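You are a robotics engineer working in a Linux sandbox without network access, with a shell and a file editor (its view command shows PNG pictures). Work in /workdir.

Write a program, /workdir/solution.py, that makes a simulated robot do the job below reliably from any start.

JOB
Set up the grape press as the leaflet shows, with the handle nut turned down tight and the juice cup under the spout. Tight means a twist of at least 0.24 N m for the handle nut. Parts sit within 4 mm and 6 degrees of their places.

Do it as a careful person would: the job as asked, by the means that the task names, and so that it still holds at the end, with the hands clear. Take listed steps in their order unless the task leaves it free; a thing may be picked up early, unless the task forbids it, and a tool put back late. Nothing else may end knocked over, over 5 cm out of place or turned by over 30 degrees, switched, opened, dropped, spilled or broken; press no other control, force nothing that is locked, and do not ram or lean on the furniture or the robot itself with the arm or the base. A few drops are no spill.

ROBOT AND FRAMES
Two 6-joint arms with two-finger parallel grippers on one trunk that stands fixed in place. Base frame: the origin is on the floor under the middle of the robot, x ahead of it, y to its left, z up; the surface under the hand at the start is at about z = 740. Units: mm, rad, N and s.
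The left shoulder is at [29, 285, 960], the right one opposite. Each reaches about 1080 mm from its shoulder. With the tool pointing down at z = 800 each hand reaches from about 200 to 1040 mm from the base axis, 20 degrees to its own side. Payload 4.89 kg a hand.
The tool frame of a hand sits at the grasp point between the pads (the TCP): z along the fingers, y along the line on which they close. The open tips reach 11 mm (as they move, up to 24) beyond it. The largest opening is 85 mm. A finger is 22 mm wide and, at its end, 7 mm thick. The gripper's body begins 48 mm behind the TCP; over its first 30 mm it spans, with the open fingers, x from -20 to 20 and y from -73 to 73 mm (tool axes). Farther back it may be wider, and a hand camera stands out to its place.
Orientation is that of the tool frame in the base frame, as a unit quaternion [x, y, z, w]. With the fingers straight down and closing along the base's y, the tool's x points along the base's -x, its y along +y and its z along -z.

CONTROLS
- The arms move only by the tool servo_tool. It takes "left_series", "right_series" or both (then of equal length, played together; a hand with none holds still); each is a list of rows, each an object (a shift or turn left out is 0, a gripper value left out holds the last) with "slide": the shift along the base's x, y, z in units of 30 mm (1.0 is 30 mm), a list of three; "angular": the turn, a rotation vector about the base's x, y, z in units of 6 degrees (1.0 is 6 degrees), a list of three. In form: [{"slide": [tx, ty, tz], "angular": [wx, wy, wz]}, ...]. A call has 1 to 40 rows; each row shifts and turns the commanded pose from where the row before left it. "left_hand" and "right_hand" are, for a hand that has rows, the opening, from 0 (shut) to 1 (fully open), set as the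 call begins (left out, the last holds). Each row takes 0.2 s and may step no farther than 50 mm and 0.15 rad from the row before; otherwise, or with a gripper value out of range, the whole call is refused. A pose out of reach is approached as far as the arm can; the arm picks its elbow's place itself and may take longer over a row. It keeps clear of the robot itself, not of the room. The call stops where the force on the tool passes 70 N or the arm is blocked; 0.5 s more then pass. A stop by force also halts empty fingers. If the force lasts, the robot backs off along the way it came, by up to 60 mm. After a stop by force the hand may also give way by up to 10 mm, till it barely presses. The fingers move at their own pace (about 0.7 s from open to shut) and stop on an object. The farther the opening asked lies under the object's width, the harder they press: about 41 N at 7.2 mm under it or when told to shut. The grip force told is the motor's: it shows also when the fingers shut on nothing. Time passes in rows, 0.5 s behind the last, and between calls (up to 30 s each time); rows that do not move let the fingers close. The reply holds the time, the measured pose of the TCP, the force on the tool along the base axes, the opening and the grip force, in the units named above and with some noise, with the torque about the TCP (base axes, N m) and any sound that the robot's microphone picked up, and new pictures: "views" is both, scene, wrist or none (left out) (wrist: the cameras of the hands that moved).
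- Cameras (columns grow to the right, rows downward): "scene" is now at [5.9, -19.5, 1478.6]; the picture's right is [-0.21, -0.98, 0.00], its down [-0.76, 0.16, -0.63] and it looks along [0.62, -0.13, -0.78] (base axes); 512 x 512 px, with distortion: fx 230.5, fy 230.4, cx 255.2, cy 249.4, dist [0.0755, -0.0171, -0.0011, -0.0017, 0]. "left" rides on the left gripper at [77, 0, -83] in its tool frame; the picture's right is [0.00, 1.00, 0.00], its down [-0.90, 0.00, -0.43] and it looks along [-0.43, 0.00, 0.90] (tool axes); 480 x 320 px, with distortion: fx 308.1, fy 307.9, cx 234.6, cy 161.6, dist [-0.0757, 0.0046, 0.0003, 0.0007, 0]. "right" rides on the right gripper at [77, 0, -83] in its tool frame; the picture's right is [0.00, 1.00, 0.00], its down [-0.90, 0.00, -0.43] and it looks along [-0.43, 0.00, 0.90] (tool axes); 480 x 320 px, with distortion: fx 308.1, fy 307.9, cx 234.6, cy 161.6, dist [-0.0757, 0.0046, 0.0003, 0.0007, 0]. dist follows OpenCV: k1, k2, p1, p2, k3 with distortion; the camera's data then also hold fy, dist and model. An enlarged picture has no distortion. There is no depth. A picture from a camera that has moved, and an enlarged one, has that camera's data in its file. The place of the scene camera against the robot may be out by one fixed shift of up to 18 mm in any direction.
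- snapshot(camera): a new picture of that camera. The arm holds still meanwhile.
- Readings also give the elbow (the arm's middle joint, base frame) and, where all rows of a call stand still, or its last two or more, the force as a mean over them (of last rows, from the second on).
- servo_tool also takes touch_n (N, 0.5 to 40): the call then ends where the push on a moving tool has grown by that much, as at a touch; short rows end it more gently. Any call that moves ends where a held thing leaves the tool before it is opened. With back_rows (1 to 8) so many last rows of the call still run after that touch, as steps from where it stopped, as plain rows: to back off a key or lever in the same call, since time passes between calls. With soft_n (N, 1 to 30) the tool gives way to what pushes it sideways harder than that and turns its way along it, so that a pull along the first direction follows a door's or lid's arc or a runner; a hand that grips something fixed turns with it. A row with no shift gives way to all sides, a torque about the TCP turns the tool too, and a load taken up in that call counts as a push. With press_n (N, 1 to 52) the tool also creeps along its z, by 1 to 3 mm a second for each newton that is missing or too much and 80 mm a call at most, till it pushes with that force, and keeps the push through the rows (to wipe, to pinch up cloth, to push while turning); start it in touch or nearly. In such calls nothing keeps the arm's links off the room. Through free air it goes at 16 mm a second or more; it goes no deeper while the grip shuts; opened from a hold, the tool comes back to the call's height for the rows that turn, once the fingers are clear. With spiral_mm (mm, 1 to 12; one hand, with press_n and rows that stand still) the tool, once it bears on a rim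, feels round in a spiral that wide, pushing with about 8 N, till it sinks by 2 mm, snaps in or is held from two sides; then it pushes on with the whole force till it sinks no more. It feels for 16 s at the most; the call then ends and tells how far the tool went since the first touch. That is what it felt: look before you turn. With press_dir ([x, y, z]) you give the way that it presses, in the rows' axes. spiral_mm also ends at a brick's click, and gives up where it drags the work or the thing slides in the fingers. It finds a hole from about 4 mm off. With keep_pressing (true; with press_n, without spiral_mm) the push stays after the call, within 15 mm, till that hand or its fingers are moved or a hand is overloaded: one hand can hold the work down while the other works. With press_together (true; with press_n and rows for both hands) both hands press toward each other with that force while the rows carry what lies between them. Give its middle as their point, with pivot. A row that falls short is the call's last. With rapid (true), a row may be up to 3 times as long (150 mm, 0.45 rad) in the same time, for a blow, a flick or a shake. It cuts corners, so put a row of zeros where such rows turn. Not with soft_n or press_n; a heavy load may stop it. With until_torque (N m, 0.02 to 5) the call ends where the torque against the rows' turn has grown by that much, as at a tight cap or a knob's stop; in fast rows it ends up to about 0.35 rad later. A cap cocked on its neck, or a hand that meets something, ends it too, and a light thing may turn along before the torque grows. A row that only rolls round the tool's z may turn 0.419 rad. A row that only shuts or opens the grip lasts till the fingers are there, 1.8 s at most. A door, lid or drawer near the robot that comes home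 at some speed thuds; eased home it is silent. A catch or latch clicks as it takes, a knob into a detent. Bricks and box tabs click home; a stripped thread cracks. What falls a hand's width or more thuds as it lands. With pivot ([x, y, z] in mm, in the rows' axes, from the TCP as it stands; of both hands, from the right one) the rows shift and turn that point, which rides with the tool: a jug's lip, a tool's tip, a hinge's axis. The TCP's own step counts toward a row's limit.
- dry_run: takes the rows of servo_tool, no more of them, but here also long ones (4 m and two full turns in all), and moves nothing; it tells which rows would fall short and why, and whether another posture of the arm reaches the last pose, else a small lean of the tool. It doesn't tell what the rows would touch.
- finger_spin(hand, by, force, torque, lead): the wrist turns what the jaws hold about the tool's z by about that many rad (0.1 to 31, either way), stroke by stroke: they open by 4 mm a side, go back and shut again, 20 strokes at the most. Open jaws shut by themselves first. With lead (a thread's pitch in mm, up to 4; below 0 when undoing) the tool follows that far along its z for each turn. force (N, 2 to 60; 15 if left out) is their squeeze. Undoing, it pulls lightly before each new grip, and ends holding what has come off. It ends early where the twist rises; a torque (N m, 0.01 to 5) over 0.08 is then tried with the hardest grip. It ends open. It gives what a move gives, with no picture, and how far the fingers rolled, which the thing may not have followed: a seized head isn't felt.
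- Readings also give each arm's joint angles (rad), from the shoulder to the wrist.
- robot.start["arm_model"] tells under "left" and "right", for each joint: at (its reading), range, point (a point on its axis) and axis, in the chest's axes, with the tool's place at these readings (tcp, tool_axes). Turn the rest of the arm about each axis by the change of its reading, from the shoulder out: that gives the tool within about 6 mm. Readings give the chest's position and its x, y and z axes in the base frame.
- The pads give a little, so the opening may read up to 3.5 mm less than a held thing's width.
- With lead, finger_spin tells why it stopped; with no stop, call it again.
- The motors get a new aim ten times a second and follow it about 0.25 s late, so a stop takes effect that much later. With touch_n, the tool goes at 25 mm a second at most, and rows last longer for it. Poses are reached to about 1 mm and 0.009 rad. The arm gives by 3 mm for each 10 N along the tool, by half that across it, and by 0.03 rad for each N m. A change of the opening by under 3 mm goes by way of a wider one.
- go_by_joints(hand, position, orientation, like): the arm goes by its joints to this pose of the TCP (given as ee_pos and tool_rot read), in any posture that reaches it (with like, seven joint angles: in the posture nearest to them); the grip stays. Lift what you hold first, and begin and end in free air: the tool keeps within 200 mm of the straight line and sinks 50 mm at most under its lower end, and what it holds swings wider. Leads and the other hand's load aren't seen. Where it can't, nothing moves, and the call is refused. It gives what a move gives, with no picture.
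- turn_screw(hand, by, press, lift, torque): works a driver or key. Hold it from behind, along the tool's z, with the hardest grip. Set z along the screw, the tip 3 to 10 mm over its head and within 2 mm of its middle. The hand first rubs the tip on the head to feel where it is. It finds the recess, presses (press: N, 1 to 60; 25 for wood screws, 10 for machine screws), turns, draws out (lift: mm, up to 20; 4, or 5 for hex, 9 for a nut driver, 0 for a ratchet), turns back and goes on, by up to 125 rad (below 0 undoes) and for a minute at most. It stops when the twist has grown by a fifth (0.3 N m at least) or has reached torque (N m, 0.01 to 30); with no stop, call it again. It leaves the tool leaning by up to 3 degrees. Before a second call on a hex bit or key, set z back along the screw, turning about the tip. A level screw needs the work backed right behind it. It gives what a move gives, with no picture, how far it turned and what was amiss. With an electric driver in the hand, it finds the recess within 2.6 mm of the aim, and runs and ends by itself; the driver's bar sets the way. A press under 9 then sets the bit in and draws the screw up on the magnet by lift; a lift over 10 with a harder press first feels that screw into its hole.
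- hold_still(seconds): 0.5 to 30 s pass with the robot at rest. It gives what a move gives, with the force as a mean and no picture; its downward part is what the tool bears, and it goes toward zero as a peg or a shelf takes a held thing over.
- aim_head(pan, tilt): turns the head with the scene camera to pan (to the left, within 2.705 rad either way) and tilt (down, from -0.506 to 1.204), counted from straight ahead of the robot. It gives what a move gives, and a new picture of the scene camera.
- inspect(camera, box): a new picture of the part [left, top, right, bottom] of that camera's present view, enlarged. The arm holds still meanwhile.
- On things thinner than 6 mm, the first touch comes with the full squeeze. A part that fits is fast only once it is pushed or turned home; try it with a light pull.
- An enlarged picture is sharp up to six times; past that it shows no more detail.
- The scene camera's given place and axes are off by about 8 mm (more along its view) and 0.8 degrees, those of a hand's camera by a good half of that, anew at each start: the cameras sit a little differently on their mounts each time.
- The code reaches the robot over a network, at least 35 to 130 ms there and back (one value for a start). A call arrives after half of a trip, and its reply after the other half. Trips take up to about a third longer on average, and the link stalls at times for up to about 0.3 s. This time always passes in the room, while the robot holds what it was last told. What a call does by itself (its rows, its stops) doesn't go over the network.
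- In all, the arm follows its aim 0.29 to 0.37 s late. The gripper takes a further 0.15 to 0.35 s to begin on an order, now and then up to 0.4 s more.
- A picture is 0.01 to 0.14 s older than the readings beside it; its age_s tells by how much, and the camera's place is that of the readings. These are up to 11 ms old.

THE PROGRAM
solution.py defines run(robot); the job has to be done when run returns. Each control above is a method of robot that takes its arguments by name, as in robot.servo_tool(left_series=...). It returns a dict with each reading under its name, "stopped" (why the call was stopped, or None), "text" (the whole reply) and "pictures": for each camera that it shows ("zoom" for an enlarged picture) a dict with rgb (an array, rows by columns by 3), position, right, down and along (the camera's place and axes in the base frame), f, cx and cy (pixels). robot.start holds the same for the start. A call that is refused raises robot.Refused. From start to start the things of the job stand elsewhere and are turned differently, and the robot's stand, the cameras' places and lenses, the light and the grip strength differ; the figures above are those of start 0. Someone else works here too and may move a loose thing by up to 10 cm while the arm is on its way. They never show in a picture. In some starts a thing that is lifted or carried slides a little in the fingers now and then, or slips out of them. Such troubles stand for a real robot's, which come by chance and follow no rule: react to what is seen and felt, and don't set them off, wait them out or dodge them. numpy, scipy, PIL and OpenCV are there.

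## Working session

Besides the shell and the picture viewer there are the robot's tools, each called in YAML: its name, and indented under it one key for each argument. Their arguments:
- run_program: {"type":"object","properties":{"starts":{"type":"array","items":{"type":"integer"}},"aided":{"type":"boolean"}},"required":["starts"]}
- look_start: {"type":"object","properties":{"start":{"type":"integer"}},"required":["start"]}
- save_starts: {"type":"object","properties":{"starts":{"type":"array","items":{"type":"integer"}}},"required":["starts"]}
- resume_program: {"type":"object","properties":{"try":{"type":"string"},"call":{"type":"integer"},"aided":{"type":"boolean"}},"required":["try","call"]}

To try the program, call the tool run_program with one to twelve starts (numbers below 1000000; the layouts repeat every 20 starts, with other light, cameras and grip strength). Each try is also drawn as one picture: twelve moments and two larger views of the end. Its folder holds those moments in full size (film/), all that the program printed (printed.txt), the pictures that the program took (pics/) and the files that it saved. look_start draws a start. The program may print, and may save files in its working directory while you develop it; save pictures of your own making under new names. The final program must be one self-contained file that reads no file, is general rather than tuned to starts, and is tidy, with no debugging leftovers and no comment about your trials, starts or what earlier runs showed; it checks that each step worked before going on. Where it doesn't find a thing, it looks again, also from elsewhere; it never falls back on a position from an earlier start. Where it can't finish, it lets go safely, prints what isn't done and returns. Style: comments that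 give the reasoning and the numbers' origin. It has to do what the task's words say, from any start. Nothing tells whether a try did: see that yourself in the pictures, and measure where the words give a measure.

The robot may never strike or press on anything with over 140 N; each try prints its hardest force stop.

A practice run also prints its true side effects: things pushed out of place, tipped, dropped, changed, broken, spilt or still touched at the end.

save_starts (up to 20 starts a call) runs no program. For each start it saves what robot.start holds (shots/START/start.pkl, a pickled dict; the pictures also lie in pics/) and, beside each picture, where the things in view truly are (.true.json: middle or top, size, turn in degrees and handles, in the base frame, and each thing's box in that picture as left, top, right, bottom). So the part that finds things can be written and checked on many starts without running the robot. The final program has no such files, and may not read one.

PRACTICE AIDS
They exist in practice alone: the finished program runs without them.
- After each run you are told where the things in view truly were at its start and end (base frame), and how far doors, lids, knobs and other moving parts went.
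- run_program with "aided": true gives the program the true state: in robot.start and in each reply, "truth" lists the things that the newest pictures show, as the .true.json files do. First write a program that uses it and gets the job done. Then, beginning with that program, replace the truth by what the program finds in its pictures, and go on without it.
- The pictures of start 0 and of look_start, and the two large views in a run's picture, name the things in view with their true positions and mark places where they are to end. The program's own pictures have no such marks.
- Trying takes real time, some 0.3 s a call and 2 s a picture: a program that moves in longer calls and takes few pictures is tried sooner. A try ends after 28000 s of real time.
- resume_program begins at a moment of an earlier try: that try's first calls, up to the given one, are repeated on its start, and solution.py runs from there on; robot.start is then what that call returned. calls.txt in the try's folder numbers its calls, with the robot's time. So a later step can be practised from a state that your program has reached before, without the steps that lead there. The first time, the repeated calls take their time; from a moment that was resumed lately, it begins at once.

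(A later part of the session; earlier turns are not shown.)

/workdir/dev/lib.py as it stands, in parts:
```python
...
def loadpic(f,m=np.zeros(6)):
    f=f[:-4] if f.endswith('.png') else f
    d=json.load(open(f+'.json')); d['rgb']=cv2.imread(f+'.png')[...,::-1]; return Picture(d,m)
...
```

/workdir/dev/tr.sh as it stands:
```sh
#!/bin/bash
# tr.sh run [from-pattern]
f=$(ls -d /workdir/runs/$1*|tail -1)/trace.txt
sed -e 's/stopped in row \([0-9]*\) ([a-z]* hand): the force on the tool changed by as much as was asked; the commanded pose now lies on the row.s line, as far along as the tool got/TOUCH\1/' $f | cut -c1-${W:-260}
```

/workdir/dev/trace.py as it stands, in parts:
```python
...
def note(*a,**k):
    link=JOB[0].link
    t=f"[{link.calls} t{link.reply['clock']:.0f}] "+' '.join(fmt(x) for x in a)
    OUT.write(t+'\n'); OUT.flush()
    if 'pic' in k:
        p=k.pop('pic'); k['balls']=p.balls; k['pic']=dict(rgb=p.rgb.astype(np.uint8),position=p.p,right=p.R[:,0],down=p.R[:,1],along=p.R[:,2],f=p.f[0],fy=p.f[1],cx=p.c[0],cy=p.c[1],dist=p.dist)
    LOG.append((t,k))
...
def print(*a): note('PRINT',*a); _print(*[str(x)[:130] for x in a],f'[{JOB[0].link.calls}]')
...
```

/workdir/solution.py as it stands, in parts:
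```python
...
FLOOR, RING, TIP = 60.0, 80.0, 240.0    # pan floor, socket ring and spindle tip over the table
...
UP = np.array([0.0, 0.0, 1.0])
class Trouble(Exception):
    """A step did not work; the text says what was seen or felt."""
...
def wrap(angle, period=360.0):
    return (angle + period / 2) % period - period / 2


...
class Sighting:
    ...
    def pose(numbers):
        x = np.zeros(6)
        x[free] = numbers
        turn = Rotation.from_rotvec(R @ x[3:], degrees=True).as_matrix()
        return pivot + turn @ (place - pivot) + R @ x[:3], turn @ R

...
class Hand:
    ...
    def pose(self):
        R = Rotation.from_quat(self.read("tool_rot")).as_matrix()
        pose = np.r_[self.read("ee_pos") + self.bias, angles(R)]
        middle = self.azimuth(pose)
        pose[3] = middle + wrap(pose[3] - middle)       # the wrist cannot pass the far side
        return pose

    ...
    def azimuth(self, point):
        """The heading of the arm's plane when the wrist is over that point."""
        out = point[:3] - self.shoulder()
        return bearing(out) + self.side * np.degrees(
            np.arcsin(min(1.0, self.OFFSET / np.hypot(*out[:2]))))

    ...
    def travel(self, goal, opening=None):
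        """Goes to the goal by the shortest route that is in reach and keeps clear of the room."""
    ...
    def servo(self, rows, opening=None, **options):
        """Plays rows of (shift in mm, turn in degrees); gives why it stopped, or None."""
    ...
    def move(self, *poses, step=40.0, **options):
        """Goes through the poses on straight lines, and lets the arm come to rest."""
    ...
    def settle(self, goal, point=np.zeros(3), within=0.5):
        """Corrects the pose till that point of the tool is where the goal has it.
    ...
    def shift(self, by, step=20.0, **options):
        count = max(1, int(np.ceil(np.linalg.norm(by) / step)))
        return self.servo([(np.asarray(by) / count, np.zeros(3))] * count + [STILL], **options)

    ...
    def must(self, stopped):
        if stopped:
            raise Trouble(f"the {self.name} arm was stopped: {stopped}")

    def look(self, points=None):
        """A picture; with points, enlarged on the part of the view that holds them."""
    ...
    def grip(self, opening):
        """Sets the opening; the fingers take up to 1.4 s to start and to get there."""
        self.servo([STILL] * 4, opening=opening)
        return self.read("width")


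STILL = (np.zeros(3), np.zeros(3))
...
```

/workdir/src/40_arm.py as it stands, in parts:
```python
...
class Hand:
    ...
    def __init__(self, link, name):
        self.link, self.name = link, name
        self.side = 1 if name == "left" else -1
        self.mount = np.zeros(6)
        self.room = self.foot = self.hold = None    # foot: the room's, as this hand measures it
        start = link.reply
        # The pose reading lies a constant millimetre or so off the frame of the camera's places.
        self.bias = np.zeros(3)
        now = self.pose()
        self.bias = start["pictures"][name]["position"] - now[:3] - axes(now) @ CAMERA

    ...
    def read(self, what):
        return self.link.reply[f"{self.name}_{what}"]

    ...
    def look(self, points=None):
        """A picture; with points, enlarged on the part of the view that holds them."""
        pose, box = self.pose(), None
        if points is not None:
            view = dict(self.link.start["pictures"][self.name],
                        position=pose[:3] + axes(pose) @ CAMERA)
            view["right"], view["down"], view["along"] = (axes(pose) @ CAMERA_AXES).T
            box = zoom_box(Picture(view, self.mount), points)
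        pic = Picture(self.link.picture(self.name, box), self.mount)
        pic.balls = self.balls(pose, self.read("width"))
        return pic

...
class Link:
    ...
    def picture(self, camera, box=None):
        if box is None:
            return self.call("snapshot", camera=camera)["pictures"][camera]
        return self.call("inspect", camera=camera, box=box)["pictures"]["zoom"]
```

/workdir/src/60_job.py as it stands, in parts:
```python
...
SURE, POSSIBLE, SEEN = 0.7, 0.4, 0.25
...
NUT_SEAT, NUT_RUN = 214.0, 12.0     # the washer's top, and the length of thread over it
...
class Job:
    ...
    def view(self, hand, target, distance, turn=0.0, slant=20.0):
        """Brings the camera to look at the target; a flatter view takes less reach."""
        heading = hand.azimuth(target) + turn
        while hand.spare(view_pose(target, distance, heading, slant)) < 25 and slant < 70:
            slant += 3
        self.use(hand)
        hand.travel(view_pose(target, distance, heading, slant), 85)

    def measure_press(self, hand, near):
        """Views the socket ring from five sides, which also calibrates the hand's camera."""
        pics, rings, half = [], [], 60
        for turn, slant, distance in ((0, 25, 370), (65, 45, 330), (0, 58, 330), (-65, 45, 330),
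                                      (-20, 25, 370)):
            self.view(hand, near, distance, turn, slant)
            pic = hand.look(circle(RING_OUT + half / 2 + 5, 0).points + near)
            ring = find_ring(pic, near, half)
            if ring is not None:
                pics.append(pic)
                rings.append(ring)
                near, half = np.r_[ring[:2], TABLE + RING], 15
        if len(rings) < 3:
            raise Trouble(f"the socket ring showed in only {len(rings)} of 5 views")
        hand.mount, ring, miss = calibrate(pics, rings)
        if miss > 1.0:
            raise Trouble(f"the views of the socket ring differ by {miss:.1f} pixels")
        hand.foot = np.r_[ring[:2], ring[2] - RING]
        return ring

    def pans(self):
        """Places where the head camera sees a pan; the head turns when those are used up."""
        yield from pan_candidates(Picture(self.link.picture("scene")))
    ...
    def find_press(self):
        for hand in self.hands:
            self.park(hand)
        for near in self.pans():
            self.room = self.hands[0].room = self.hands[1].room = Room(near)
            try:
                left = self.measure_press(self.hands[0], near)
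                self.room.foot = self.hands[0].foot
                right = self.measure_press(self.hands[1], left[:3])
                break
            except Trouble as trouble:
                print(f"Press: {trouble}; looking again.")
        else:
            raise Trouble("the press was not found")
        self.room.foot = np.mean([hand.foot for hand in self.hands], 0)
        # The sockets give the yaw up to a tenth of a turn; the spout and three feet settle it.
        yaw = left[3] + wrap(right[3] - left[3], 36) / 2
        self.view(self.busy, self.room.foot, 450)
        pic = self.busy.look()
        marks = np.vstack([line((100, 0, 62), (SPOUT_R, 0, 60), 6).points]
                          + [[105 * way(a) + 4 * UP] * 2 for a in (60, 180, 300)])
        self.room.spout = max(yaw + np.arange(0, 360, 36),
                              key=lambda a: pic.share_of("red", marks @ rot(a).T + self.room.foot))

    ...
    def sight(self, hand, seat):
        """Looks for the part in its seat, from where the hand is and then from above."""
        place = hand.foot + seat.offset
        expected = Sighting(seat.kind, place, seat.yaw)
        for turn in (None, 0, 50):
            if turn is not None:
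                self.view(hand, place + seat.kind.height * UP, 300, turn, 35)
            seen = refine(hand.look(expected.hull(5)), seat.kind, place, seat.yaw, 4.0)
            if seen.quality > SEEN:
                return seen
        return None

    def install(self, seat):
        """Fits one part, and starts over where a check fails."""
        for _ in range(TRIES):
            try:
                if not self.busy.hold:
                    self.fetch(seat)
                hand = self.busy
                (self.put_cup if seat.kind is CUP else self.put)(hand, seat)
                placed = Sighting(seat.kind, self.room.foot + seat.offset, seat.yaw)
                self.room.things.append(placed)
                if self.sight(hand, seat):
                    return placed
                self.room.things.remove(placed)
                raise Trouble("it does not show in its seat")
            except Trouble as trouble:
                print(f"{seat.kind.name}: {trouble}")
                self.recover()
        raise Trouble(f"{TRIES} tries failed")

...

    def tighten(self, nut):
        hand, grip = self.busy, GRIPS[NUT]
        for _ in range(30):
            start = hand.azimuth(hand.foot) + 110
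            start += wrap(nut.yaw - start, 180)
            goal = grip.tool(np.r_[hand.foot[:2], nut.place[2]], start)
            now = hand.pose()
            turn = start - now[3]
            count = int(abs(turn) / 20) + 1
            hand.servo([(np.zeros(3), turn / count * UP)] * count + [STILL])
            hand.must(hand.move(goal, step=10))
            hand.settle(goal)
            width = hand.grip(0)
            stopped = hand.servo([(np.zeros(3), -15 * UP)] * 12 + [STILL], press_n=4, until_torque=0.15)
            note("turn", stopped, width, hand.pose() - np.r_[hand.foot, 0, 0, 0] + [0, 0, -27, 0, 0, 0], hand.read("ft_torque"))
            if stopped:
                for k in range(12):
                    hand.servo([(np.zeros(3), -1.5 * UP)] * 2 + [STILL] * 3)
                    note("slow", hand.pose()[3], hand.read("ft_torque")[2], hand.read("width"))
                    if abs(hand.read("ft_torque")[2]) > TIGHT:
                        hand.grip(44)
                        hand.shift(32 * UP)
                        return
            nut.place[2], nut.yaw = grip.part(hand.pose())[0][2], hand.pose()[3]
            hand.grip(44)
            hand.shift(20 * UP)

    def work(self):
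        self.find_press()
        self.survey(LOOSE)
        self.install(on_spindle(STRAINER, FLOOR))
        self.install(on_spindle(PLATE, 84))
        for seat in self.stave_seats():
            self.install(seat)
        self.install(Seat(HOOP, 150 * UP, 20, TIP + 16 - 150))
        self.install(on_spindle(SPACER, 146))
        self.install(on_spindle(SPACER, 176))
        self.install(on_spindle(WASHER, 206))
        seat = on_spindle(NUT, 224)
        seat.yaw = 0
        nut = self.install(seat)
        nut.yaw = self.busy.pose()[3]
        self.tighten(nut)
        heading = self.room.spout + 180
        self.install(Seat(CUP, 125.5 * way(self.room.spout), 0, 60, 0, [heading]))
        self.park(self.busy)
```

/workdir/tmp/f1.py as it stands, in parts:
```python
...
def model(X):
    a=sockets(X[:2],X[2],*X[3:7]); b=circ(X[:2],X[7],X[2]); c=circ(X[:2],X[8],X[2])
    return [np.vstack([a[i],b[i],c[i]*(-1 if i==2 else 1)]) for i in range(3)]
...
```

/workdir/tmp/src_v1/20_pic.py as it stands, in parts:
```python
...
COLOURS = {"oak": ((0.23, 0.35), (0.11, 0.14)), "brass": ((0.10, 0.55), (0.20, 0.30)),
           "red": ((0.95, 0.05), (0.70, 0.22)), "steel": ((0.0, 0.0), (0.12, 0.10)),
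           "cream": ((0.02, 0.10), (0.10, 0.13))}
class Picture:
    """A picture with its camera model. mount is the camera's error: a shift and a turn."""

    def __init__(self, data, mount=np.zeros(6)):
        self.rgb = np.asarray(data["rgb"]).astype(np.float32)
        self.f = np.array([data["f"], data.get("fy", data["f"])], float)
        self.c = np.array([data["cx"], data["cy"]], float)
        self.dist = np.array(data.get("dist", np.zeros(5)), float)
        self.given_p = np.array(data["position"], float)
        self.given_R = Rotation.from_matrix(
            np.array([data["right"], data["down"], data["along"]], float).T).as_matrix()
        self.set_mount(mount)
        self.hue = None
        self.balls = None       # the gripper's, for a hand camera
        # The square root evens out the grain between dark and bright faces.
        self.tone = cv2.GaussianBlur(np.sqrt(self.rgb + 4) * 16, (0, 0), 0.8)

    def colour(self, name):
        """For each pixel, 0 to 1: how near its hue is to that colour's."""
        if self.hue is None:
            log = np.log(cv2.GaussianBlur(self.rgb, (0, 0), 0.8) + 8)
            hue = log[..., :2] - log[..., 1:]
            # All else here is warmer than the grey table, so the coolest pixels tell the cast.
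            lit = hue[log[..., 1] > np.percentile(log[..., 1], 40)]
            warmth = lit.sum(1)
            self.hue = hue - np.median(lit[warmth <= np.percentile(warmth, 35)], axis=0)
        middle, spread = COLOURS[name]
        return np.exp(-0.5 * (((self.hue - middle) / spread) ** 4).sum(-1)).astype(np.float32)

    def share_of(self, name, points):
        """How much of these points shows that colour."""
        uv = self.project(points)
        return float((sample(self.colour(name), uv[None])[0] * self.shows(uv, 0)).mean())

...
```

run_program:
  starts: [4]
  aided: true

```text
start 4: the program ran to its end; ended at 743 s after 360 calls; force stops 0; side effects: gp spacer0 is still touched; picture: runs/017_start4/film.png
truly, at the start (base frame, mm): strainer disc middle [474.0, 211.0, 752.0], turned -153.0 degrees; pressing plate middle [555.0, -265.0, 771.0], turned 90.0 degrees; oak spacer middle [473.0, 97.0, 755.0], turned 84.0 degrees; oak spacer middle [441.0, 19.0, 755.0], turned 91.0 degrees; thrust washer middle [502.0, -117.0, 744.0], turned -164.0 degrees; oak stave middle [603.0, 267.0, 801.0], turned 167.0 degrees; oak stave middle [642.0, 258.0, 801.0], turned 167.0 degrees; oak stave middle [681.0, 249.0, 801.0], turned 167.0 degrees; oak stave middle [720.0, 240.0, 801.0], turned 167.0 degrees; oak stave middle [759.0, 231.0, 801.0], turned 167.0 degrees; oak stave middle [591.0, 216.0, 801.0], turned 167.0 degrees; oak stave middle [630.0, 207.0, 801.0], turned 167.0 degrees; oak stave middle [669.0, 198.0, 801.0], turned 167.0 degrees; oak stave middle [708.0, 189.0, 801.0], turned 167.0 degrees; oak stave middle [747.0, 181.0, 801.0], turned 167.0 degrees; basket hoop middle [715.0, -259.0, 751.0], turned -159.0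 degrees
truly, at the end (base frame, mm): pressing plate middle [680.0, -40.0, 855.0], turned 109.0 degrees; oak spacer middle [680.0, -40.0, 961.0], turned 64.0 degrees; oak spacer middle [679.0, -40.0, 901.0], turned 71.0 degrees; thrust washer middle [502.0, -117.0, 744.0], turned -164.0 degrees; oak stave middle [715.0, -88.0, 855.0], turned -144.0 degrees; oak stave middle [645.0, 8.0, 855.0], turned -144.0 degrees; oak stave middle [624.0, -57.0, 855.0], turned 108.0 degrees; oak stave middle [680.0, -99.0, 855.0], turned 180.0 degrees; oak stave middle [646.0, -87.0, 855.0], turned 144.0 degrees; oak stave middle [736.0, -58.0, 855.0], turned -108.0 degrees; oak stave middle [624.0, -21.0, 855.0], turned -108.0 degrees; oak stave middle [736.0, -22.0, 855.0], turned -72.0 degrees; oak stave middle [680.0, 19.0, 855.0], turned 180.0 degrees; oak stave middle [714.0, 8.0, 855.0], turned 144.0 degrees; basket hoop middle [679.0, -41.0, 902.0], turned -144.0 degrees; juice cup middle [516.0, -26.0, 761.0], turned 78.0 degrees
oak spacer: it does not show in its seat [294]
oak spacer: it sticks 30 mm over its seat [313]
oak spacer: it sticks 30 mm over its seat [327]
oak spacer: it sticks 30 mm over its seat [337]
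oak spacer: it sticks 30 mm over its seat [349]
oak spacer: it sticks 30 mm over its seat [358]
FAILED Trouble('6 tries failed') [360]
```

```bash
cd /workdir && W=170 dev/tr.sh 017 | head -130; python dev/show.py '017*' 'sight (oak spacer|bask|press|strain)' 9 3
```

```text
[28 t50] find 1.50 strainer disc 0.44@725,-256 0.28@499,-125 0.22@442,22
[29 t50] find 0.59 strainer disc 0.22@725,-257
[29 t50] find 1.50 pressing plate 0.88@555,-265 0.28@627,-471 0.24@477,-402
[29 t50] find 1.50 basket hoop 0.87@713,-259 0.32@747,-45 0.30@717,-56
[29 t50] find 1.50 oak spacer 0.88@474,96 0.82@442,19 0.22@496,-121
[29 t50] find 1.50 thrust washer 0.91@502,-118 0.36@478,111 0.24@446,29
[29 t50] find 1.50 handle nut 0.86@462,-231 0.43@668,-49 0.36@742,-89
[29 t50] find 1.50 juice cup 0.58@514,-30 0.36@673,-252 0.32@488,-113
[30 t50] find 0.50 juice cup 0.78@517,-26
[32 t65] find 1.50 strainer disc 0.41@721,-252 0.30@885,-172 0.25@789,-161
[35 t78] find 1.50 strainer disc 0.77@473,209 0.29@614,352 0.29@457,305
[37 t88] find 1.50 stave rack 0.86@674,223 0.59@635,232 0.58@713,214
[39 t97] pick strainer disc shift [-0.01  0.    0.  ] yaw 0 q 0.70 truth [-0.33  0.36 -0.02]
[46 t113] check_hold strainer disc shift [0.69 0.1  0.13] turn [ 0.23  0.41 -0.  ] q 0.70 truth [-0.4  1.1  0.3]
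[51 t130] TOUCH {'touch_n': 12} [ 0.4  0.3 59.9] [ 0.9 -0.2 -0.7] 23.30
[54 t133] sight strainer disc shift [0.51 0.11 0.  ] yaw 0 q 0.26 truth [-0.01  0.58 -0.02]
[56 t138] pick pressing plate shift [ 0.05 -0.08  0.  ] yaw 0 q 0.47 truth [-0.55  0.22 -0.92]
[62 t152] check_hold pressing plate shift [ 0.64 -0.08 -0.74] turn [0.09 0.46 0.  ] q 0.77 truth [-0.69  0.97 -0.12]
[69 t170] TOUCH {'touch_n': 12} [ 0.6 -0.6 84.7] [-0.3 -0.2  0.5] 25.50
[72 t174] sight pressing plate shift [ 0.24 -0.36  0.  ] yaw 0 q 0.68 truth [-0.74  0.04 -0.02]
[74 t177] find 1.50 stave rack 0.86@674,223 0.58@713,214 0.56@635,231
[77 t188] pick oak stave shift [-0.    0.01  0.  ] yaw 0.06 q 0.80 truth [-2.7 -0.2 -0. ]
[83 t204] check_hold oak stave shift [-2.2  0.3  0.2] turn [0.1 1.7 0.1] q 0.95 truth [-1.6 -1.5  0.3]
[90 t216] sight oak stave shift [0.1  0.28 0.  ] yaw -360.04 q 0.81 truth [-0.87 -0.38 -0.92]
[92 t221] pick oak stave shift [ 0.01 -0.01  0.  ] yaw -0.01 q 0.96 truth [-1.7 -0.  -0. ]
[101 t242] check_hold oak stave shift [-1.6  0.1  0.1] turn [-0.2  1.3 -0. ] q 0.98 truth [-1.9 -1.  -0.2]
[109 t255] sight oak stave shift [-1.2 -0.3  0. ] yaw -359.52 q 0.78 truth [ 0.9  -0.36 -0.92]
[111 t260] pick oak stave shift [0.01 0.   0.  ] yaw 0.06 q 0.76 truth [-2.6 -0.4 -0. ]
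[119 t277] check_hold oak stave shift [-2.5 -0.2 -0. ] turn [-0.1  1.   0.1] q 0.93 truth [-1.1 -1.3 -0.3]
[126 t289] sight oak stave shift [-0.23 -0.35  0.  ] yaw -720.39 q 0.90 truth [-0.41  0.5  -0.92]
[128 t294] pick oak stave shift [ 0.01 -0.    0.  ] yaw -0.01 q 0.95 truth [-1.2 -0.2 -0. ]
[134 t308] check_hold oak stave shift [-0.48 -0.08  0.32] turn [-0.05  0.82  0.01] q 0.53 truth [-1.1 -1.1  0.1]
[140 t319] sight oak stave shift [-0.81 -0.51  0.  ] yaw -719.89 q 0.41 truth [-0.34  0.21 -0.92]
[142 t323] pick oak stave shift [0.02 0.   0.  ] yaw 0.03 q 0.93 truth [-2.2 -0.6 -0. ]
[148 t339] check_hold oak stave shift [ 0.1  0.3 -1.5] turn [ 0.36 -0.19  0.03] q 0.47 truth [-0.1 -2.   0.9]
[156 t352] sight oak stave shift [-0.34 -0.8   0.  ] yaw -358.66 q 0.46 truth [-0.52  0.24 -0.92]
[158 t359] pick oak stave shift [ 0.06 -0.    0.  ] yaw 0.01 q 0.95 truth [-1.8 -0.6 -0. ]
[166 t376] check_hold oak stave shift [-1.3  1.4  0. ] turn [ 0.6   0.94 -0.02] q 0.47 truth [-1.9  0.7 -0.5]
[172 t386] TOUCH {'touch_n': 12} [-55.8 -19.2  59.2] [ 0.1 -1.5  2.3] 9.90
[175 t390] sight oak stave shift [ 0.6 -1.7  0. ] yaw -361.24 q 0.38 truth [-1.1  1.3 -0.9]
[177 t394] pick oak stave shift [ 0.04 -0.    0.  ] yaw 0.05 q 0.75 truth [-2. -1. -0.]
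[184 t409] check_hold oak stave shift [-1.   0.5  0.3] turn [0.4 1.2 0. ] q 0.56 truth [-1.4 -1.3 -0.7]
[195 t426] sight oak stave shift [-1.  1.  0.] yaw -360.20 q 0.48 truth [ 0.16 -0.44 -0.92]
[197 t429] pick oak stave shift [-0.05  0.04  0.  ] yaw 0.10 q 0.81 truth [-1.3 -0.6 -0. ]
[205 t447] check_hold oak stave shift [-0.74 -0.11  0.38] turn [-0.25  0.9  -0.03] q 0.84 truth [-1.5 -1.1 -0.3]
[213 t461] sight oak stave shift [-1.3  0.7  0. ] yaw -359.48 q 0.78 truth [ 0.7 -1.2 -0.9]
[215 t466] pick oak stave shift [0.02 0.01 0.  ] yaw 0.08 q 0.96 truth [-1.7 -0.2 -0. ]
[222 t480] check_hold oak stave shift [-0.73 -0.63  0.68] turn [-0.35 -0.43  0.  ] q 0.50 truth [ 0.14 -0.53 -0.3 ]
[228 t491] sight oak stave shift [-0.7   0.83  0.  ] yaw -359.84 q 0.53 truth [-0.8  -0.96 -0.92]
[231 t500] pick oak stave shift [-0. -0.  0.] yaw -0.03 q 0.97 truth [ 0.27  0.01 -0.02]
[237 t516] check_hold oak stave shift [ 1.3  0.7 -0.2] turn [ 0.14 -0.54 -0.03] q 0.49 truth [-1.   0.7 -0.3]
[248 t532] sight oak stave shift [-0.31  0.95  0.  ] yaw -360.64 q 0.62 truth [ 0.61  0.38 -0.02]
[251 t542] pick basket hoop shift [ 0.   -0.01  0.  ] yaw 0 q 0.42 truth [ 0.  -0.2 -1.4]
[262 t563] check_hold basket hoop shift [4.2 2.  4.3] turn [ 4.7 -0.5 -0. ] q 0.60 truth [-1.8 -2.2 -0.6]
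[270 t579] sight basket hoop shift [-1.1 -1.   0. ] yaw 0 q 0.37 truth [-0.7 -1.5 -0.4]
[272 t583] pick oak spacer shift [ 0.   -0.02  0.  ] yaw 0 q 0.68 truth [-0.19 -0.41 -0.92]
[280 t600] check_hold oak spacer shift [ 2.4 -0.1 -0.3] turn [0.05 0.46 0.  ] q 0.94 truth [-2.2 -0.6 -0.1]
[287 t615] TOUCH {'touch_n': 12} [  0.7   0.9 145.5] [1.6 0.3 1.1] 47.30
[290 t619] sight oak spacer shift [-0.86  0.39  0.  ] yaw 0 q 0.10 truth [-0.85 -0.87 -0.92]
[292 t621] sight oak spacer shift [-0.53  0.55  0.  ] yaw 0 q 0.00 truth [-1.2 -1.  -0.9]
[294 t624] sight oak spacer shift [-0.84  0.2   0.  ] yaw 0 q 0.02 truth [-0.87 -0.68 -0.92]
[294 t624] PRINT oak spacer: it does not show in its seat
[297 t630] pick oak spacer shift [-0.01 -0.    0.  ] yaw 0 q 0.61 truth [-0.51 -0.4  -0.92]
[303 t644] check_hold oak spacer shift [ 1.   0.1 -0.4] turn [-0.18  0.42 -0.  ] q 0.90 truth [-1.5 -1.3 -0.6]
[311 t659] TOUCH {'touch_n': 12} [ -0.1   0.1 175.9] [-0.4  1.1  0.9] 46.60
[312 t660] TOUCH {'touch_n': 12} [ -0.2   0.1 175.8] [ 0.3 -0.8  0.8] 46.60
[313 t661] TOUCH {'touch_n': 12} [ -0.1   0.3 175.8] [-0.4  0.5  2.2] 46.60
[313 t661] PRINT oak spacer: it sticks 30 mm over its seat
[317 t667] check_hold oak spacer shift [ 1.1 -0.3 -0.3] turn [-0.21  0.9   0.  ] q 0.87 truth [-2.4 -1.2 -0.2]
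[325 t682] TOUCH {'touch_n': 12} [  0.1   0.1 176.2] [ 0.7 -0.9  1.8] 46.60
[326 t683] TOUCH {'touch_n': 12} [  0.1   0.3 176.1] [0.3 1.1 1.1] 46.60
[327 t684] TOUCH {'touch_n': 12} [  0.1   0.3 176.1] [-0.8 -0.2  1.2] 46.60
[327 t684] PRINT oak spacer: it sticks 30 mm over its seat
[331 t690] check_hold oak spacer shift [ 1.1 -0.  -0.1] turn [-0.2   0.95 -0.  ] q 0.87 truth [-2.1 -1.2 -0.4]
[335 t700] TOUCH {'touch_n': 12} [  0.3   0.3 175.7] [-0.4  0.1  0.8] 46.60
[336 t701] TOUCH {'touch_n': 12} [  0.4   0.4 175.8] [ 0.4 -0.2  1.7] 46.60
[337 t702] TOUCH {'touch_n': 12} [  0.4   0.3 175.7] [0.4 0.  0.9] 46.60
[337 t702] PRINT oak spacer: it sticks 30 mm over its seat
[341 t708] check_hold oak spacer shift [ 0.83 -0.02 -0.52] turn [-0.23  0.96  0.  ] q 0.88 truth [-2.1 -0.8 -0.8]
[347 t720] TOUCH {'touch_n': 12} [  0.7   0.5 175.9] [-0.4 -0.7  2. ] 46.60
[348 t721] TOUCH {'touch_n': 12} [  0.7   0.6 175.8] [-0.1 -0.1  1.7] 46.60
[349 t723] TOUCH {'touch_n': 12} [  0.6   0.7 175.9] [-0.8 -1.   2. ] 46.60
[349 t723] PRINT oak spacer: it sticks 30 mm over its seat
[353 t728] check_hold oak spacer shift [ 1.   0.2 -0.3] turn [-0.2  1.3  0. ] q 0.84 truth [-1.9 -0.9 -0.7]
[356 t737] TOUCH {'touch_n': 12} [  0.4   0.5 176. ] [ 0.4 -0.5  1.7] 46.60
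[357 t738] TOUCH {'touch_n': 12} [  0.3   0.7 176. ] [0.9 0.1 0.7] 46.60
[358 t740] TOUCH {'touch_n': 12} [  0.2   0.7 176. ] [ 0.5 -0.5  1.4] 46.60
[358 t740] PRINT oak spacer: it sticks 30 mm over its seat
[360 t743] Traceback (most recent call last):
  File "solution.py", line 1323, in run
    try: job.work(); print('done',job.link.reply['clock'],round(time.process_time()))
         ~~~~~~~~^^
  File "solution.py", line 1258, in work
    self.install(on_spindle(SPACER, 146))
    ~~~~~~~~~~~~^^^^^^^^^^^^^^^^^^^^^^^^^
  File "solution.py", line 1207, in install
    raise Trouble(f"{TRIES} tries failed")
<run_path>.Trouble: 6 tries failed

[360 t743] PRINT FAILED Trouble('6 tries failed')
6
```

View /workdir/tmp/a.png

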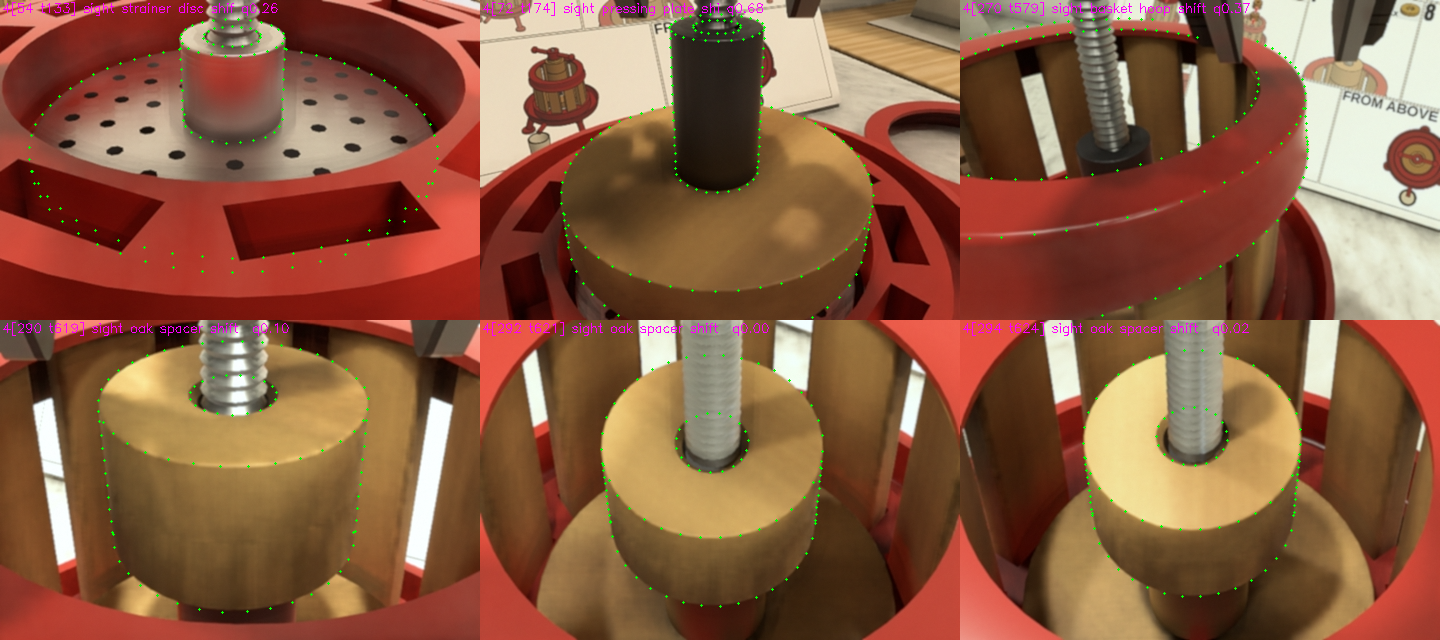

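```bash
cd /workdir && python - <<'E'
p='src/20_pic.py'; s=open(p).read()
old=s[s.index('    def colour(self, name):'):s.index('    def share_of')]
new='''    def colour(self, name):
        """For each pixel, 0 to 1: how near its hue is to that colour's."""
        middle, spread = COLOURS[name]
        off = (self.hue - self.cast - middle) / spread
        return np.exp(-0.5 * ((off * off) ** 2).sum(-1)).astype(np.float32)

'''
s=s.replace(old,new)
s=s.replace('''    """A picture with its camera model. mount is the camera's error: a shift and a turn."""

    def __init__(self, data, mount=np.zeros(6)):''','''    """A picture with its camera model.

    mount is the camera's error, a shift and a turn, and cast is the hue it gives the table."""

    def __init__(self, data, mount=np.zeros(6), cast=None):''')
s=s.replace('''        self.hue = None
        self.balls = None       # the gripper's, for a hand camera
''','''        self.balls = None       # the gripper's, for a hand camera
        log = np.log(cv2.GaussianBlur(self.rgb, (0, 0), 0.8) + 8)
        self.hue, self.cast = log[..., :2] - log[..., 1:], cast
        if cast is None:
            # All else here is warmer than the grey table, so the coolest pixels tell the cast.
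            lit = self.hue[log[..., 1] > np.percentile(log[..., 1], 40)]
            self.cast = np.median(lit[lit.sum(1) <= np.percentile(lit.sum(1), 35)], axis=0)
''')
open(p,'w').write(s)
p='src/40_arm.py'; s=open(p).read()
s=s.replace("        self.mount = np.zeros(6)\n","        self.mount, self.cast = np.zeros(6), None\n")
s=s.replace("pic = Picture(self.link.picture(self.name, box), self.mount)","pic = Picture(self.link.picture(self.name, box), self.mount, self.cast)")
open(p,'w').write(s)
E
cat > tmp/c2.py <<'E'
exec(open('/workdir/dev/lib.py').read())
for r in ('017_start4','016_start10','016_start2','016_start7'):
  for c in ('left','right'):
    o=[]
    for f in sorted(glob.glob(f'runs/{r}/pics/*_{c}.png'))[:9]:
        p=loadpic(f); o.append(f'{p.cast[0]:.2f},{p.cast[1]:.2f}/{np.percentile(p.rgb[...,1],80):.0f}')
    print(r,c,' '.join(o))
E
python tmp/c2.py
```

```text
017_start4 left 0.06,0.13/191 0.06,0.13/181 0.06,0.12/206 0.05,0.11/212 0.06,0.11/223 0.06,0.12/197 0.06,0.12/193
017_start4 right 0.00,0.12/199 0.00,0.11/198 0.00,0.12/202 0.00,0.12/226 0.00,0.12/205 -0.00,0.10/226 0.00,0.12/201 0.00,0.11/200 0.00,0.12/196
016_start10 left 0.02,0.10/166 0.02,0.10/169 0.02,0.10/173 0.02,0.11/179 0.03,0.11/202 0.03,0.12/164 0.03,0.11/194 0.02,0.11/185 0.03,0.11/168
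016_start10 right 0.06,0.10/156 0.06,0.10/157 0.06,0.10/154 0.06,0.10/151 0.06,0.11/153 0.07,0.11/175 0.06,0.11/148 0.06,0.11/156 0.08,0.12/118
016_start2 left 0.04,0.13/186 0.05,0.13/188 0.04,0.12/194 0.05,0.13/173 0.04,0.11/197 0.05,0.13/202 0.04,0.11/225 0.05,0.13/173 0.04,0.11/209
016_start2 right 0.09,0.16/193 0.08,0.16/195 0.09,0.16/184 0.09,0.16/202 0.09,0.16/191 0.09,0.15/205 0.09,0.16/199 0.09,0.16/196 0.09,0.17/176
016_start7 left 0.02,0.06/203 0.02,0.07/204 0.02,0.06/197 0.02,0.06/202 0.01,0.05/240 0.02,0.06/215 0.02,0.05/224 0.02,0.06/203 0.01,0.04/225
016_start7 right 0.03,0.06/226 0.03,0.06/231 0.03,0.07/193 0.03,0.06/220 0.03,0.06/193 0.03,0.05/242 0.03,0.06/219 0.03,0.06/210 0.04,0.07/160
```

```bash
cd /workdir && python - <<'E'
p='src/60_job.py'; s=open(p).read()
s=s.replace('''        """Views the socket ring from five sides, which also calibrates the hand's camera."""
        pics, rings, half = [], [], 60
        for turn, slant, distance in ((0, 25, 370), (65, 45, 330), (0, 58, 330), (-65, 45, 330),
                                      (-20, 25, 370)):
''','''        """Views the socket ring from several sides, which also calibrates the hand's camera.

        Views from far and near tell a shift of the camera from a turn."""
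        pics, rings, half = [], [], 60
        for turn, slant, distance in ((0, 25, 370), (65, 45, 330), (0, 58, 330), (0, 55, 215),
                                      (-65, 45, 330), (-20, 25, 450)):
''')
s=s.replace('''            raise Trouble(f"the socket ring showed in only {len(rings)} of 5 views")''','''            raise Trouble(f"the socket ring showed in only {len(rings)} views")''')
s=s.replace('''        hand.foot = np.r_[ring[:2], ring[2] - RING]
        return ring
''','''        hand.foot = np.r_[ring[:2], ring[2] - RING]
        hand.cast = hand.look().cast        # the last view has much bare table in it
        note("cal", hand.name, len(rings), hand.mount, ring, miss)
        return ring
''')
s=s.replace('''        self.view(self.busy, self.room.foot, 450)
        pic = self.busy.look()
''','''        pic = self.busy.look()
''')
old=s[s.index('    def tighten(self, nut):'):s.index('    def work(self):')]
new='''    def tighten(self, nut):
        hand = self.busy
        for _ in range(30):
            start = hand.azimuth(hand.foot) + 110
            start += wrap(nut.yaw - start, 180)
            goal = np.r_[hand.foot + (NUT_SEAT + 29) * UP, start, 0, 0]
            turn = start - hand.pose()[3]
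            count = int(abs(turn) / 20) + 1
            hand.servo([(np.zeros(3), turn / count * UP)] * count + [STILL])
            hand.must(hand.move(goal, step=10))
            hand.settle(goal)
            width = hand.grip(0)
            stopped = hand.servo([(np.zeros(3), -15 * UP)] * 12 + [STILL], press_n=4, until_torque=0.15)
            note("turn", stopped, width, hand.pose() - np.r_[hand.foot, 0, 0, 0] + [0, 0, -27, 0, 0, 0], hand.read("ft_torque"))
            if stopped:
                for k in range(30):
                    hand.servo([(np.zeros(3), -1.5 * UP)] * 2 + [STILL] * 3)
                    note("slow", hand.pose()[3], hand.read("ft_torque")[2], hand.read("width"), hand.read("grasp_force"))
                    if abs(hand.read("ft_torque")[2]) > 1.5:
                        break
                hand.grip(44)
                hand.shift(32 * UP)
                return
            nut.yaw = hand.pose()[3]
            hand.grip(44)
            hand.shift(31 * UP)

'''
s=s.replace(old,new)
s=s.replace('''                if self.sight(hand, seat):
                    return placed''','''                if self.sight(hand, seat) or True:
                    return placed''')
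s=s.replace("for turn in (None, 0, 50):","for turn in (None, 0):")
s=s.replace('''            if seen.quality > SEEN:
                return seen
        return None''','''            if seen.quality > 2:
                return seen
        return None''')
s=s.replace('''        nut = self.install(seat)
        nut.yaw = self.busy.pose()[3]
''','''        seat.yaw = self.hands[1].azimuth(self.hands[1].foot) + 110
        nut = self.install(seat)
        nut.yaw = self.busy.azimuth(self.busy.foot) + 110
        self.busy.travel(np.r_[self.busy.foot + (NUT_SEAT + 60) * UP, nut.yaw, 0, 0], 44)
''')
open(p,'w').write(s)
E
cat src/*.py dev/trace.py > solution.py && python -c "import solution" && echo ok
```

```text
ok
```

run_program:
  starts: [4,9]
  aided: true

```text
start 4: the program ran to its end; ended at 604 s after 241 calls; force stops 0; side effects: gp stave7 is still touched; picture: runs/018_start4/film.png
truly, at the start (base frame, mm): strainer disc middle [474.0, 211.0, 752.0], turned -153.0 degrees; pressing plate middle [555.0, -265.0, 771.0], turned 90.0 degrees; oak spacer middle [473.0, 97.0, 755.0], turned 84.0 degrees; oak spacer middle [441.0, 19.0, 755.0], turned 91.0 degrees; thrust washer middle [502.0, -117.0, 744.0], turned -164.0 degrees; oak stave middle [603.0, 267.0, 801.0], turned 167.0 degrees; oak stave middle [642.0, 258.0, 801.0], turned 167.0 degrees; oak stave middle [681.0, 249.0, 801.0], turned 167.0 degrees; oak stave middle [720.0, 240.0, 801.0], turned 167.0 degrees; oak stave middle [759.0, 231.0, 801.0], turned 167.0 degrees; oak stave middle [591.0, 216.0, 801.0], turned 167.0 degrees; oak stave middle [630.0, 207.0, 801.0], turned 167.0 degrees; oak stave middle [669.0, 198.0, 801.0], turned 167.0 degrees; oak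 stave middle [708.0, 189.0, 801.0], turned 167.0 degrees; oak stave middle [747.0, 181.0, 801.0], turned 167.0 degrees; basket hoop middle [715.0, -259.0, 751.0], turned -159.0 degrees
truly, at the end (base frame, mm): strainer disc middle [680.0, -41.0, 812.0], turned -173.0 degrees; pressing plate middle [679.0, -40.0, 855.0], turned 109.0 degrees; oak spacer middle [473.0, 97.0, 755.0], turned 84.0 degrees; oak spacer middle [441.0, 19.0, 755.0], turned 91.0 degrees; thrust washer middle [502.0, -117.0, 744.0], turned -164.0 degrees; oak stave middle [715.0, -88.0, 855.0], turned -144.0 degrees; oak stave middle [645.0, 8.0, 855.0], turned -144.0 degrees; oak stave middle [681.0, 249.0, 801.0], turned 167.0 degrees; oak stave middle [720.0, 240.0, 801.0], turned 167.0 degrees; oak stave middle [759.0, 231.0, 801.0], turned 167.0 degrees; oak stave middle [736.0, -59.0, 855.0], turned -108.0 degrees; oak stave middle [624.0, -22.0, 855.0], turned -108.0 degrees; oak stave middle [738.0, -26.0, 904.0], turned -72.0 degrees; oak stave middle [708.0, 189.0, 801.0], turned 167.0 degrees; oak stave middle [747.0, 181.0, 801.0], turned 167.0 degrees; basket hoop middle [715.0, -259.0, 751.0], turned -159.0 degrees
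oak stave: it bears on something 14 mm over its seat [187]
oak stave: it bears on something 13 mm over its seat [196]
oak stave: it bears on something 11 mm over its seat [206]
oak stave: it sticks 9 mm over its seat [221]
oak stave: it sticks 9 mm over its seat [230]
oak stave: it sticks 9 mm over its seat [239]
FAILED Trouble('6 tries failed') [241]

start 9: the program ran to its end; ended at 1066 s after 567 calls; force stops 0; side effects: none; picture: runs/018_start9/film.png
truly, at the start (base frame, mm): strainer disc middle [530.0, 169.0, 752.0], turned 102.0 degrees; pressing plate middle [579.0, -322.0, 771.0], turned 91.0 degrees; oak spacer middle [544.0, -74.0, 755.0], turned -178.0 degrees; oak spacer middle [533.0, -2.0, 755.0], turned -14.0 degrees; thrust washer middle [492.0, -149.0, 744.0], turned 87.0 degrees; oak stave middle [647.0, 110.0, 801.0], turned -167.0 degrees; oak stave middle [686.0, 119.0, 801.0], turned -167.0 degrees; oak stave middle [725.0, 128.0, 801.0], turned -167.0 degrees; oak stave middle [764.0, 136.0, 801.0], turned -167.0 degrees; oak stave middle [803.0, 145.0, 801.0], turned -167.0 degrees; oak stave middle [658.0, 59.0, 801.0], turned -167.0 degrees; oak stave middle [697.0, 68.0, 801.0], turned -167.0 degrees; oak stave middle [736.0, 77.0, 801.0], turned -167.0 degrees; oak stave middle [775.0, 86.0, 801.0], turned -167.0 degrees; oak stave middle [814.0, 94.0, 801.0], turned -167.0 degrees; basket hoop middle [746.0, -298.0, 751.0], turned -106.0 degrees
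truly, at the end (base frame, mm): strainer disc middle [730.0, -90.0, 812.0], turned 80.0 degrees; pressing plate middle [731.0, -90.0, 855.0], turned 107.0 degrees; oak spacer middle [730.0, -90.0, 901.0], turned -178.0 degrees; oak spacer middle [730.0, -90.0, 931.0], turned -24.0 degrees; oak stave middle [786.0, -109.0, 855.0], turned -108.0 degrees; oak stave middle [674.0, -72.0, 855.0], turned -108.0 degrees; oak stave middle [786.0, -72.0, 855.0], turned 108.0 degrees; oak stave middle [730.0, -149.0, 855.0], turned 180.0 degrees; oak stave middle [765.0, -43.0, 855.0], turned 144.0 degrees; oak stave middle [765.0, -138.0, 855.0], turned -144.0 degrees; oak stave middle [695.0, -42.0, 855.0], turned -144.0 degrees; oak stave middle [674.0, -108.0, 855.0], turned 108.0 degrees; oak stave middle [695.0, -137.0, 855.0], turned 144.0 degrees; basket hoop middle [729.0, -91.0, 901.0], turned -90.0 degrees; juice cup middle [603.0, -90.0, 761.0], turned 78.0 degrees; handle nut middle [730.0, -90.0, 965.0], turned -110.0 degrees
oak stave: it bears on something 16 mm over its seat [127]
oak spacer: it is not where it was seen [328]
done 1066.4 63 [567]
```

```bash
cd /workdir; W=190 dev/tr.sh 018_start4 | grep -v 'find 1.5' | sed -n '1,4p;45,110p'; echo; W=190 dev/tr.sh 018_start9 | grep -E 'cal |turn N|turn s|slow|\[1[12][0-9] |\[3[23][0-9] '
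```

```text
[16 t26] cal left 6 [ 1.   0.   5.4 -0.   0.   0.2] [680.7 -40.7 820.6  -0.1] 0.29
[30 t50] cal right 6 [ 0.6  1.3  2.5 -0.1  0.   0.5] [680.7 -39.6 820.4  -0.1] 0.27
[34 t53] find 0.59 strainer disc 0.23@725,-258
[35 t53] find 0.50 juice cup 0.77@517,-25
[200 t472] check_hold oak stave shift [-2.1  0.5 -1.5] turn [0.3 1.1 0. ] q 0.42 truth [ 0.1 -3.8  7.6]
[203 t477] TOUCH {'touch_n': 6} [56.3 18.1 72.6] [0.4 0.1 1.1] 9.70
[204 t494] STOP None {'press_n': 10, 'spiral_mm': 4} [54.9 19.1 71.6] [0.  0.4 8. ] 9.70
[205 t496] TOUCH {'touch_n': 6} [55.1 19.3 71.6] [0.4 0.3 1.4] 9.70
[206 t513] STOP None {'press_n': 10, 'spiral_mm': 6} [51.6 20.7 70.7] [ 5.3 -1.1  6.9] 10.50
[206 t513] PRINT oak stave: it bears on something 11 mm over its seat
[210 t521] check_hold oak stave shift [-1.8 -0.  -0.3] turn [ 0.08  0.58 -0.  ] q 0.37 truth [ 0.6 -2.9  7.8]
[215 t529] TOUCH {'touch_n': 6} [56.8 18.  71.2] [0.1 0.4 1.5] 10.20
[216 t546] STOP None {'press_n': 10, 'spiral_mm': 4} [56.7 16.9 70.6] [ 1.3 -0.5  6.7] 10.20
[218 t564] STOP None {'press_n': 10, 'spiral_mm': 6} [52.2 19.6 69.6] [ 5.  -1.2  6.2] 10.50
[219 t566] TOUCH {'touch_n': 12} [52.5 22.1 69.2] [3.  2.  0.4] 9.80
[220 t567] TOUCH {'touch_n': 12} [52.4 22.2 69. ] [3.  0.7 0.9] 9.80
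[221 t569] TOUCH {'touch_n': 12} [52.4 22.1 68.9] [2.5 1.5 1.2] 9.80
[221 t569] PRINT oak stave: it sticks 9 mm over its seat
[225 t576] check_hold oak stave shift [-1.  -0.3 -0.2] turn [-0.06  0.25  0.03] q 0.40 truth [ 0.  -4.1 10.1]
[228 t582] TOUCH {'touch_n': 12} [56.5 18.5 68.9] [-1.2  0.1  2.3] 10.20
[229 t583] TOUCH {'touch_n': 12} [56.5 18.9 68.9] [-0.4  0.9  1.2] 10.20
[230 t585] TOUCH {'touch_n': 12} [56.6 18.9 68.9] [-0.7  0.3  1.7] 10.20
[230 t585] PRINT oak stave: it sticks 9 mm over its seat
[234 t592] check_hold oak stave shift [-1.1  0.2 -0.5] turn [ 0.17  0.42 -0.01] q 0.47 truth [ 0.3 -4.4 11.1]
[237 t598] TOUCH {'touch_n': 12} [56.5 19.5 68.7] [-0.7  0.2  1.6] 10.20
[238 t599] TOUCH {'touch_n': 12} [56.6 19.6 68.8] [-0.1  0.6  1.5] 10.20
[239 t600] TOUCH {'touch_n': 12} [56.6 20.1 68.6] [-0.4  1.6  1.3] 10.20
[239 t600] PRINT oak stave: it sticks 9 mm over its seat
[241 t604] Traceback (most recent call last):
  File "solution.py", line 1329, in run
    try: job.work(); print('done',job.link.reply['clock'],round(time.process_time()))
         ~~~~~~~~^^
  File "solution.py", line 1260, in work
    self.install(seat)
    ~~~~~~~~~~~~^^^^^^
  File "solution.py", line 1211, in install
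    raise Trouble(f"{TRIES} tries failed")
<run_path>.Trouble: 6 tries failed

[241 t604] PRINT FAILED Trouble('6 tries failed')

[16 t25] cal left 6 [ 4.1  2.2 -5.1 -0.2 -0.5 -0.1] [730.  -90.4 820.4  -0. ] 0.20
[30 t48] cal right 6 [ 4.2  5.2 -8.1 -0.4 -0.  -0.2] [730.9 -90.3 820.9  -0. ] 0.29
[111 t234] sight oak stave shift [-0.07 -0.09  0.  ] yaw -361.40 q 0.70 truth [-0.89 -0.36 -0.85]
[113 t236] pick oak stave shift [0.01 0.   0.  ] yaw 0.03 q 0.97 truth [-1.8 -0.7 -0.4]
[121 t254] check_hold oak stave shift [-0.03  0.04  0.12] turn [-0.09  0.16 -0.03] q 1.00 truth [-1.5 -0.1 -0.2]
[124 t258] TOUCH {'touch_n': 6} [ 33.4 -48.8  79.3] [-0.1 -0.3 -0.7] 10.10
[125 t275] STOP None {'press_n': 10, 'spiral_mm': 4} [ 37.5 -49.   77.3] [0.9 5.8 8.7] 10.10
[126 t276] TOUCH {'touch_n': 6} [ 36.1 -50.2  77.4] [0.3 2.6 1.3] 10.10
[127 t294] STOP None {'press_n': 10, 'spiral_mm': 6} [ 40.3 -49.6  75.6] [-2.2  8.6  8.7] 10.90
[127 t294] PRINT oak stave: it bears on something 16 mm over its seat
[324 t629] sight basket hoop shift [-1.  -0.9  0. ] yaw 0 q 0.48 truth [-0.84 -0.85 -0.35]
[326 t632] sight basket hoop shift [-0.9 -1.3  0. ] yaw 0 q 0.52 truth [-1.  -0.4 -0.4]
[328 t635] pick oak spacer shift [-0.08  0.12  0.  ] yaw 0 q 0.00 truth [  9.9 -71.5  -0.9]
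[328 t635] PRINT oak spacer: it is not where it was seen
[331 t640] pick oak spacer shift [0.01 0.   0.  ] yaw 0 q 0.73 truth [-1.  -0.  -0.9]
[428 t809] turn None 29.90 [  0.4  -0.7 215.8 -53.6   0.1   0.1] [0.02 0.1  0.01]
[435 t824] turn None 30.00 [ -0.4   0.1 215.2 -53.5   0.2  -0.2] [0.07 0.01 0.  ]
[446 t842] turn None 29.90 [ -0.3  -0.  214.6 -53.6   0.1   0.1] [0.01 0.01 0.  ]
[456 t859] turn None 29.90 [ -0.3   0.4 214.6 -54.    0.1   0.2] [0.02 0.05 0.04]
[462 t873] turn None 30.20 [ -0.3   0.2 214.8 -53.9   0.1  -0.1] [-0.02  0.04  0.  ]
[468 t885] turn None 30.00 [ -0.3   0.3 214.7 -54.    0.1   0.1] [0.01 0.04 0.02]
[475 t900] turn None 29.90 [ -0.2  -0.  214.8 -54.3   0.1  -0.1] [-0.05  0.07  0.03]
[482 t913] turn None 30.10 [ -0.2  -0.1 215.3 -54.   -0.2  -0.2] [0.02 0.   0.06]
[489 t928] turn None 29.90 [ -0.7   0.3 216.1 -54.   -0.1  -0.1] [-0.06  0.08  0.03]
[497 t943] turn None 30.00 [ -0.3  -0.  214.7 -54.1  -0.5  -0.1] [-0.05  0.02  0.04]
[507 t960] turn None 30.10 [ -0.4   0.1 215.8 -54.1  -0.1  -0.1] [0.03 0.05 0.  ]
[515 t976] turn None 29.90 [  0.   -0.2 215.7 -54.3   0.2  -0.2] [-0.04  0.07  0.06]
[521 t987] turn stopped in row 4 (right hand): the torque grew by the amount asked; the commanded pose is now the measured one 29.70 [ -0.2   0.1 216.2 101.    0.    0. ] [ 0.08 -0.15 -0.12]
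[522 t989] slow 98.28 0.12 28.80 44.20
[523 t991] slow 95.59 0.06 28.80 43.50
[524 t992] slow 92.43 0.17 28.80 43.50
[525 t995] slow 89.51 0.06 28.80 43.70
[526 t996] slow 86.68 0.19 28.80 43.70
[527 t998] slow 83.68 0.23 28.80 43.90
[528 t1000] slow 80.83 0.38 29.10 43.70
[529 t1001] slow 77.98 0.47 29.10 43.70
[530 t1003] slow 75.05 0.49 29.10 44.00
[531 t1005] slow 72.18 0.52 29.10 43.90
[532 t1006] slow 68.97 0.46 29.80 44.00
[533 t1008] slow 65.66 0.31 29.80 44.10
[534 t1010] slow 62.52 0.35 29.80 43.70
[535 t1011] slow 59.49 0.23 29.80 43.40
[536 t1013] slow 56.46 0.25 29.80 43.40
[537 t1015] slow 53.59 0.21 29.80 43.70
[538 t1016] slow 51.18 0.68 29.90 43.60
[539 t1018] slow 48.41 0.70 29.90 43.60
[540 t1020] slow 45.54 0.87 29.90 43.40
[541 t1022] slow 42.82 1.04 29.90 43.80
[542 t1024] slow 40.24 0.99 30.40 43.30
[543 t1025] slow 37.45 1.50 30.40 43.10
[544 t1027] slow 34.91 1.43 30.40 44.00
[545 t1029] slow 32.05 1.61 30.40 43.70
```

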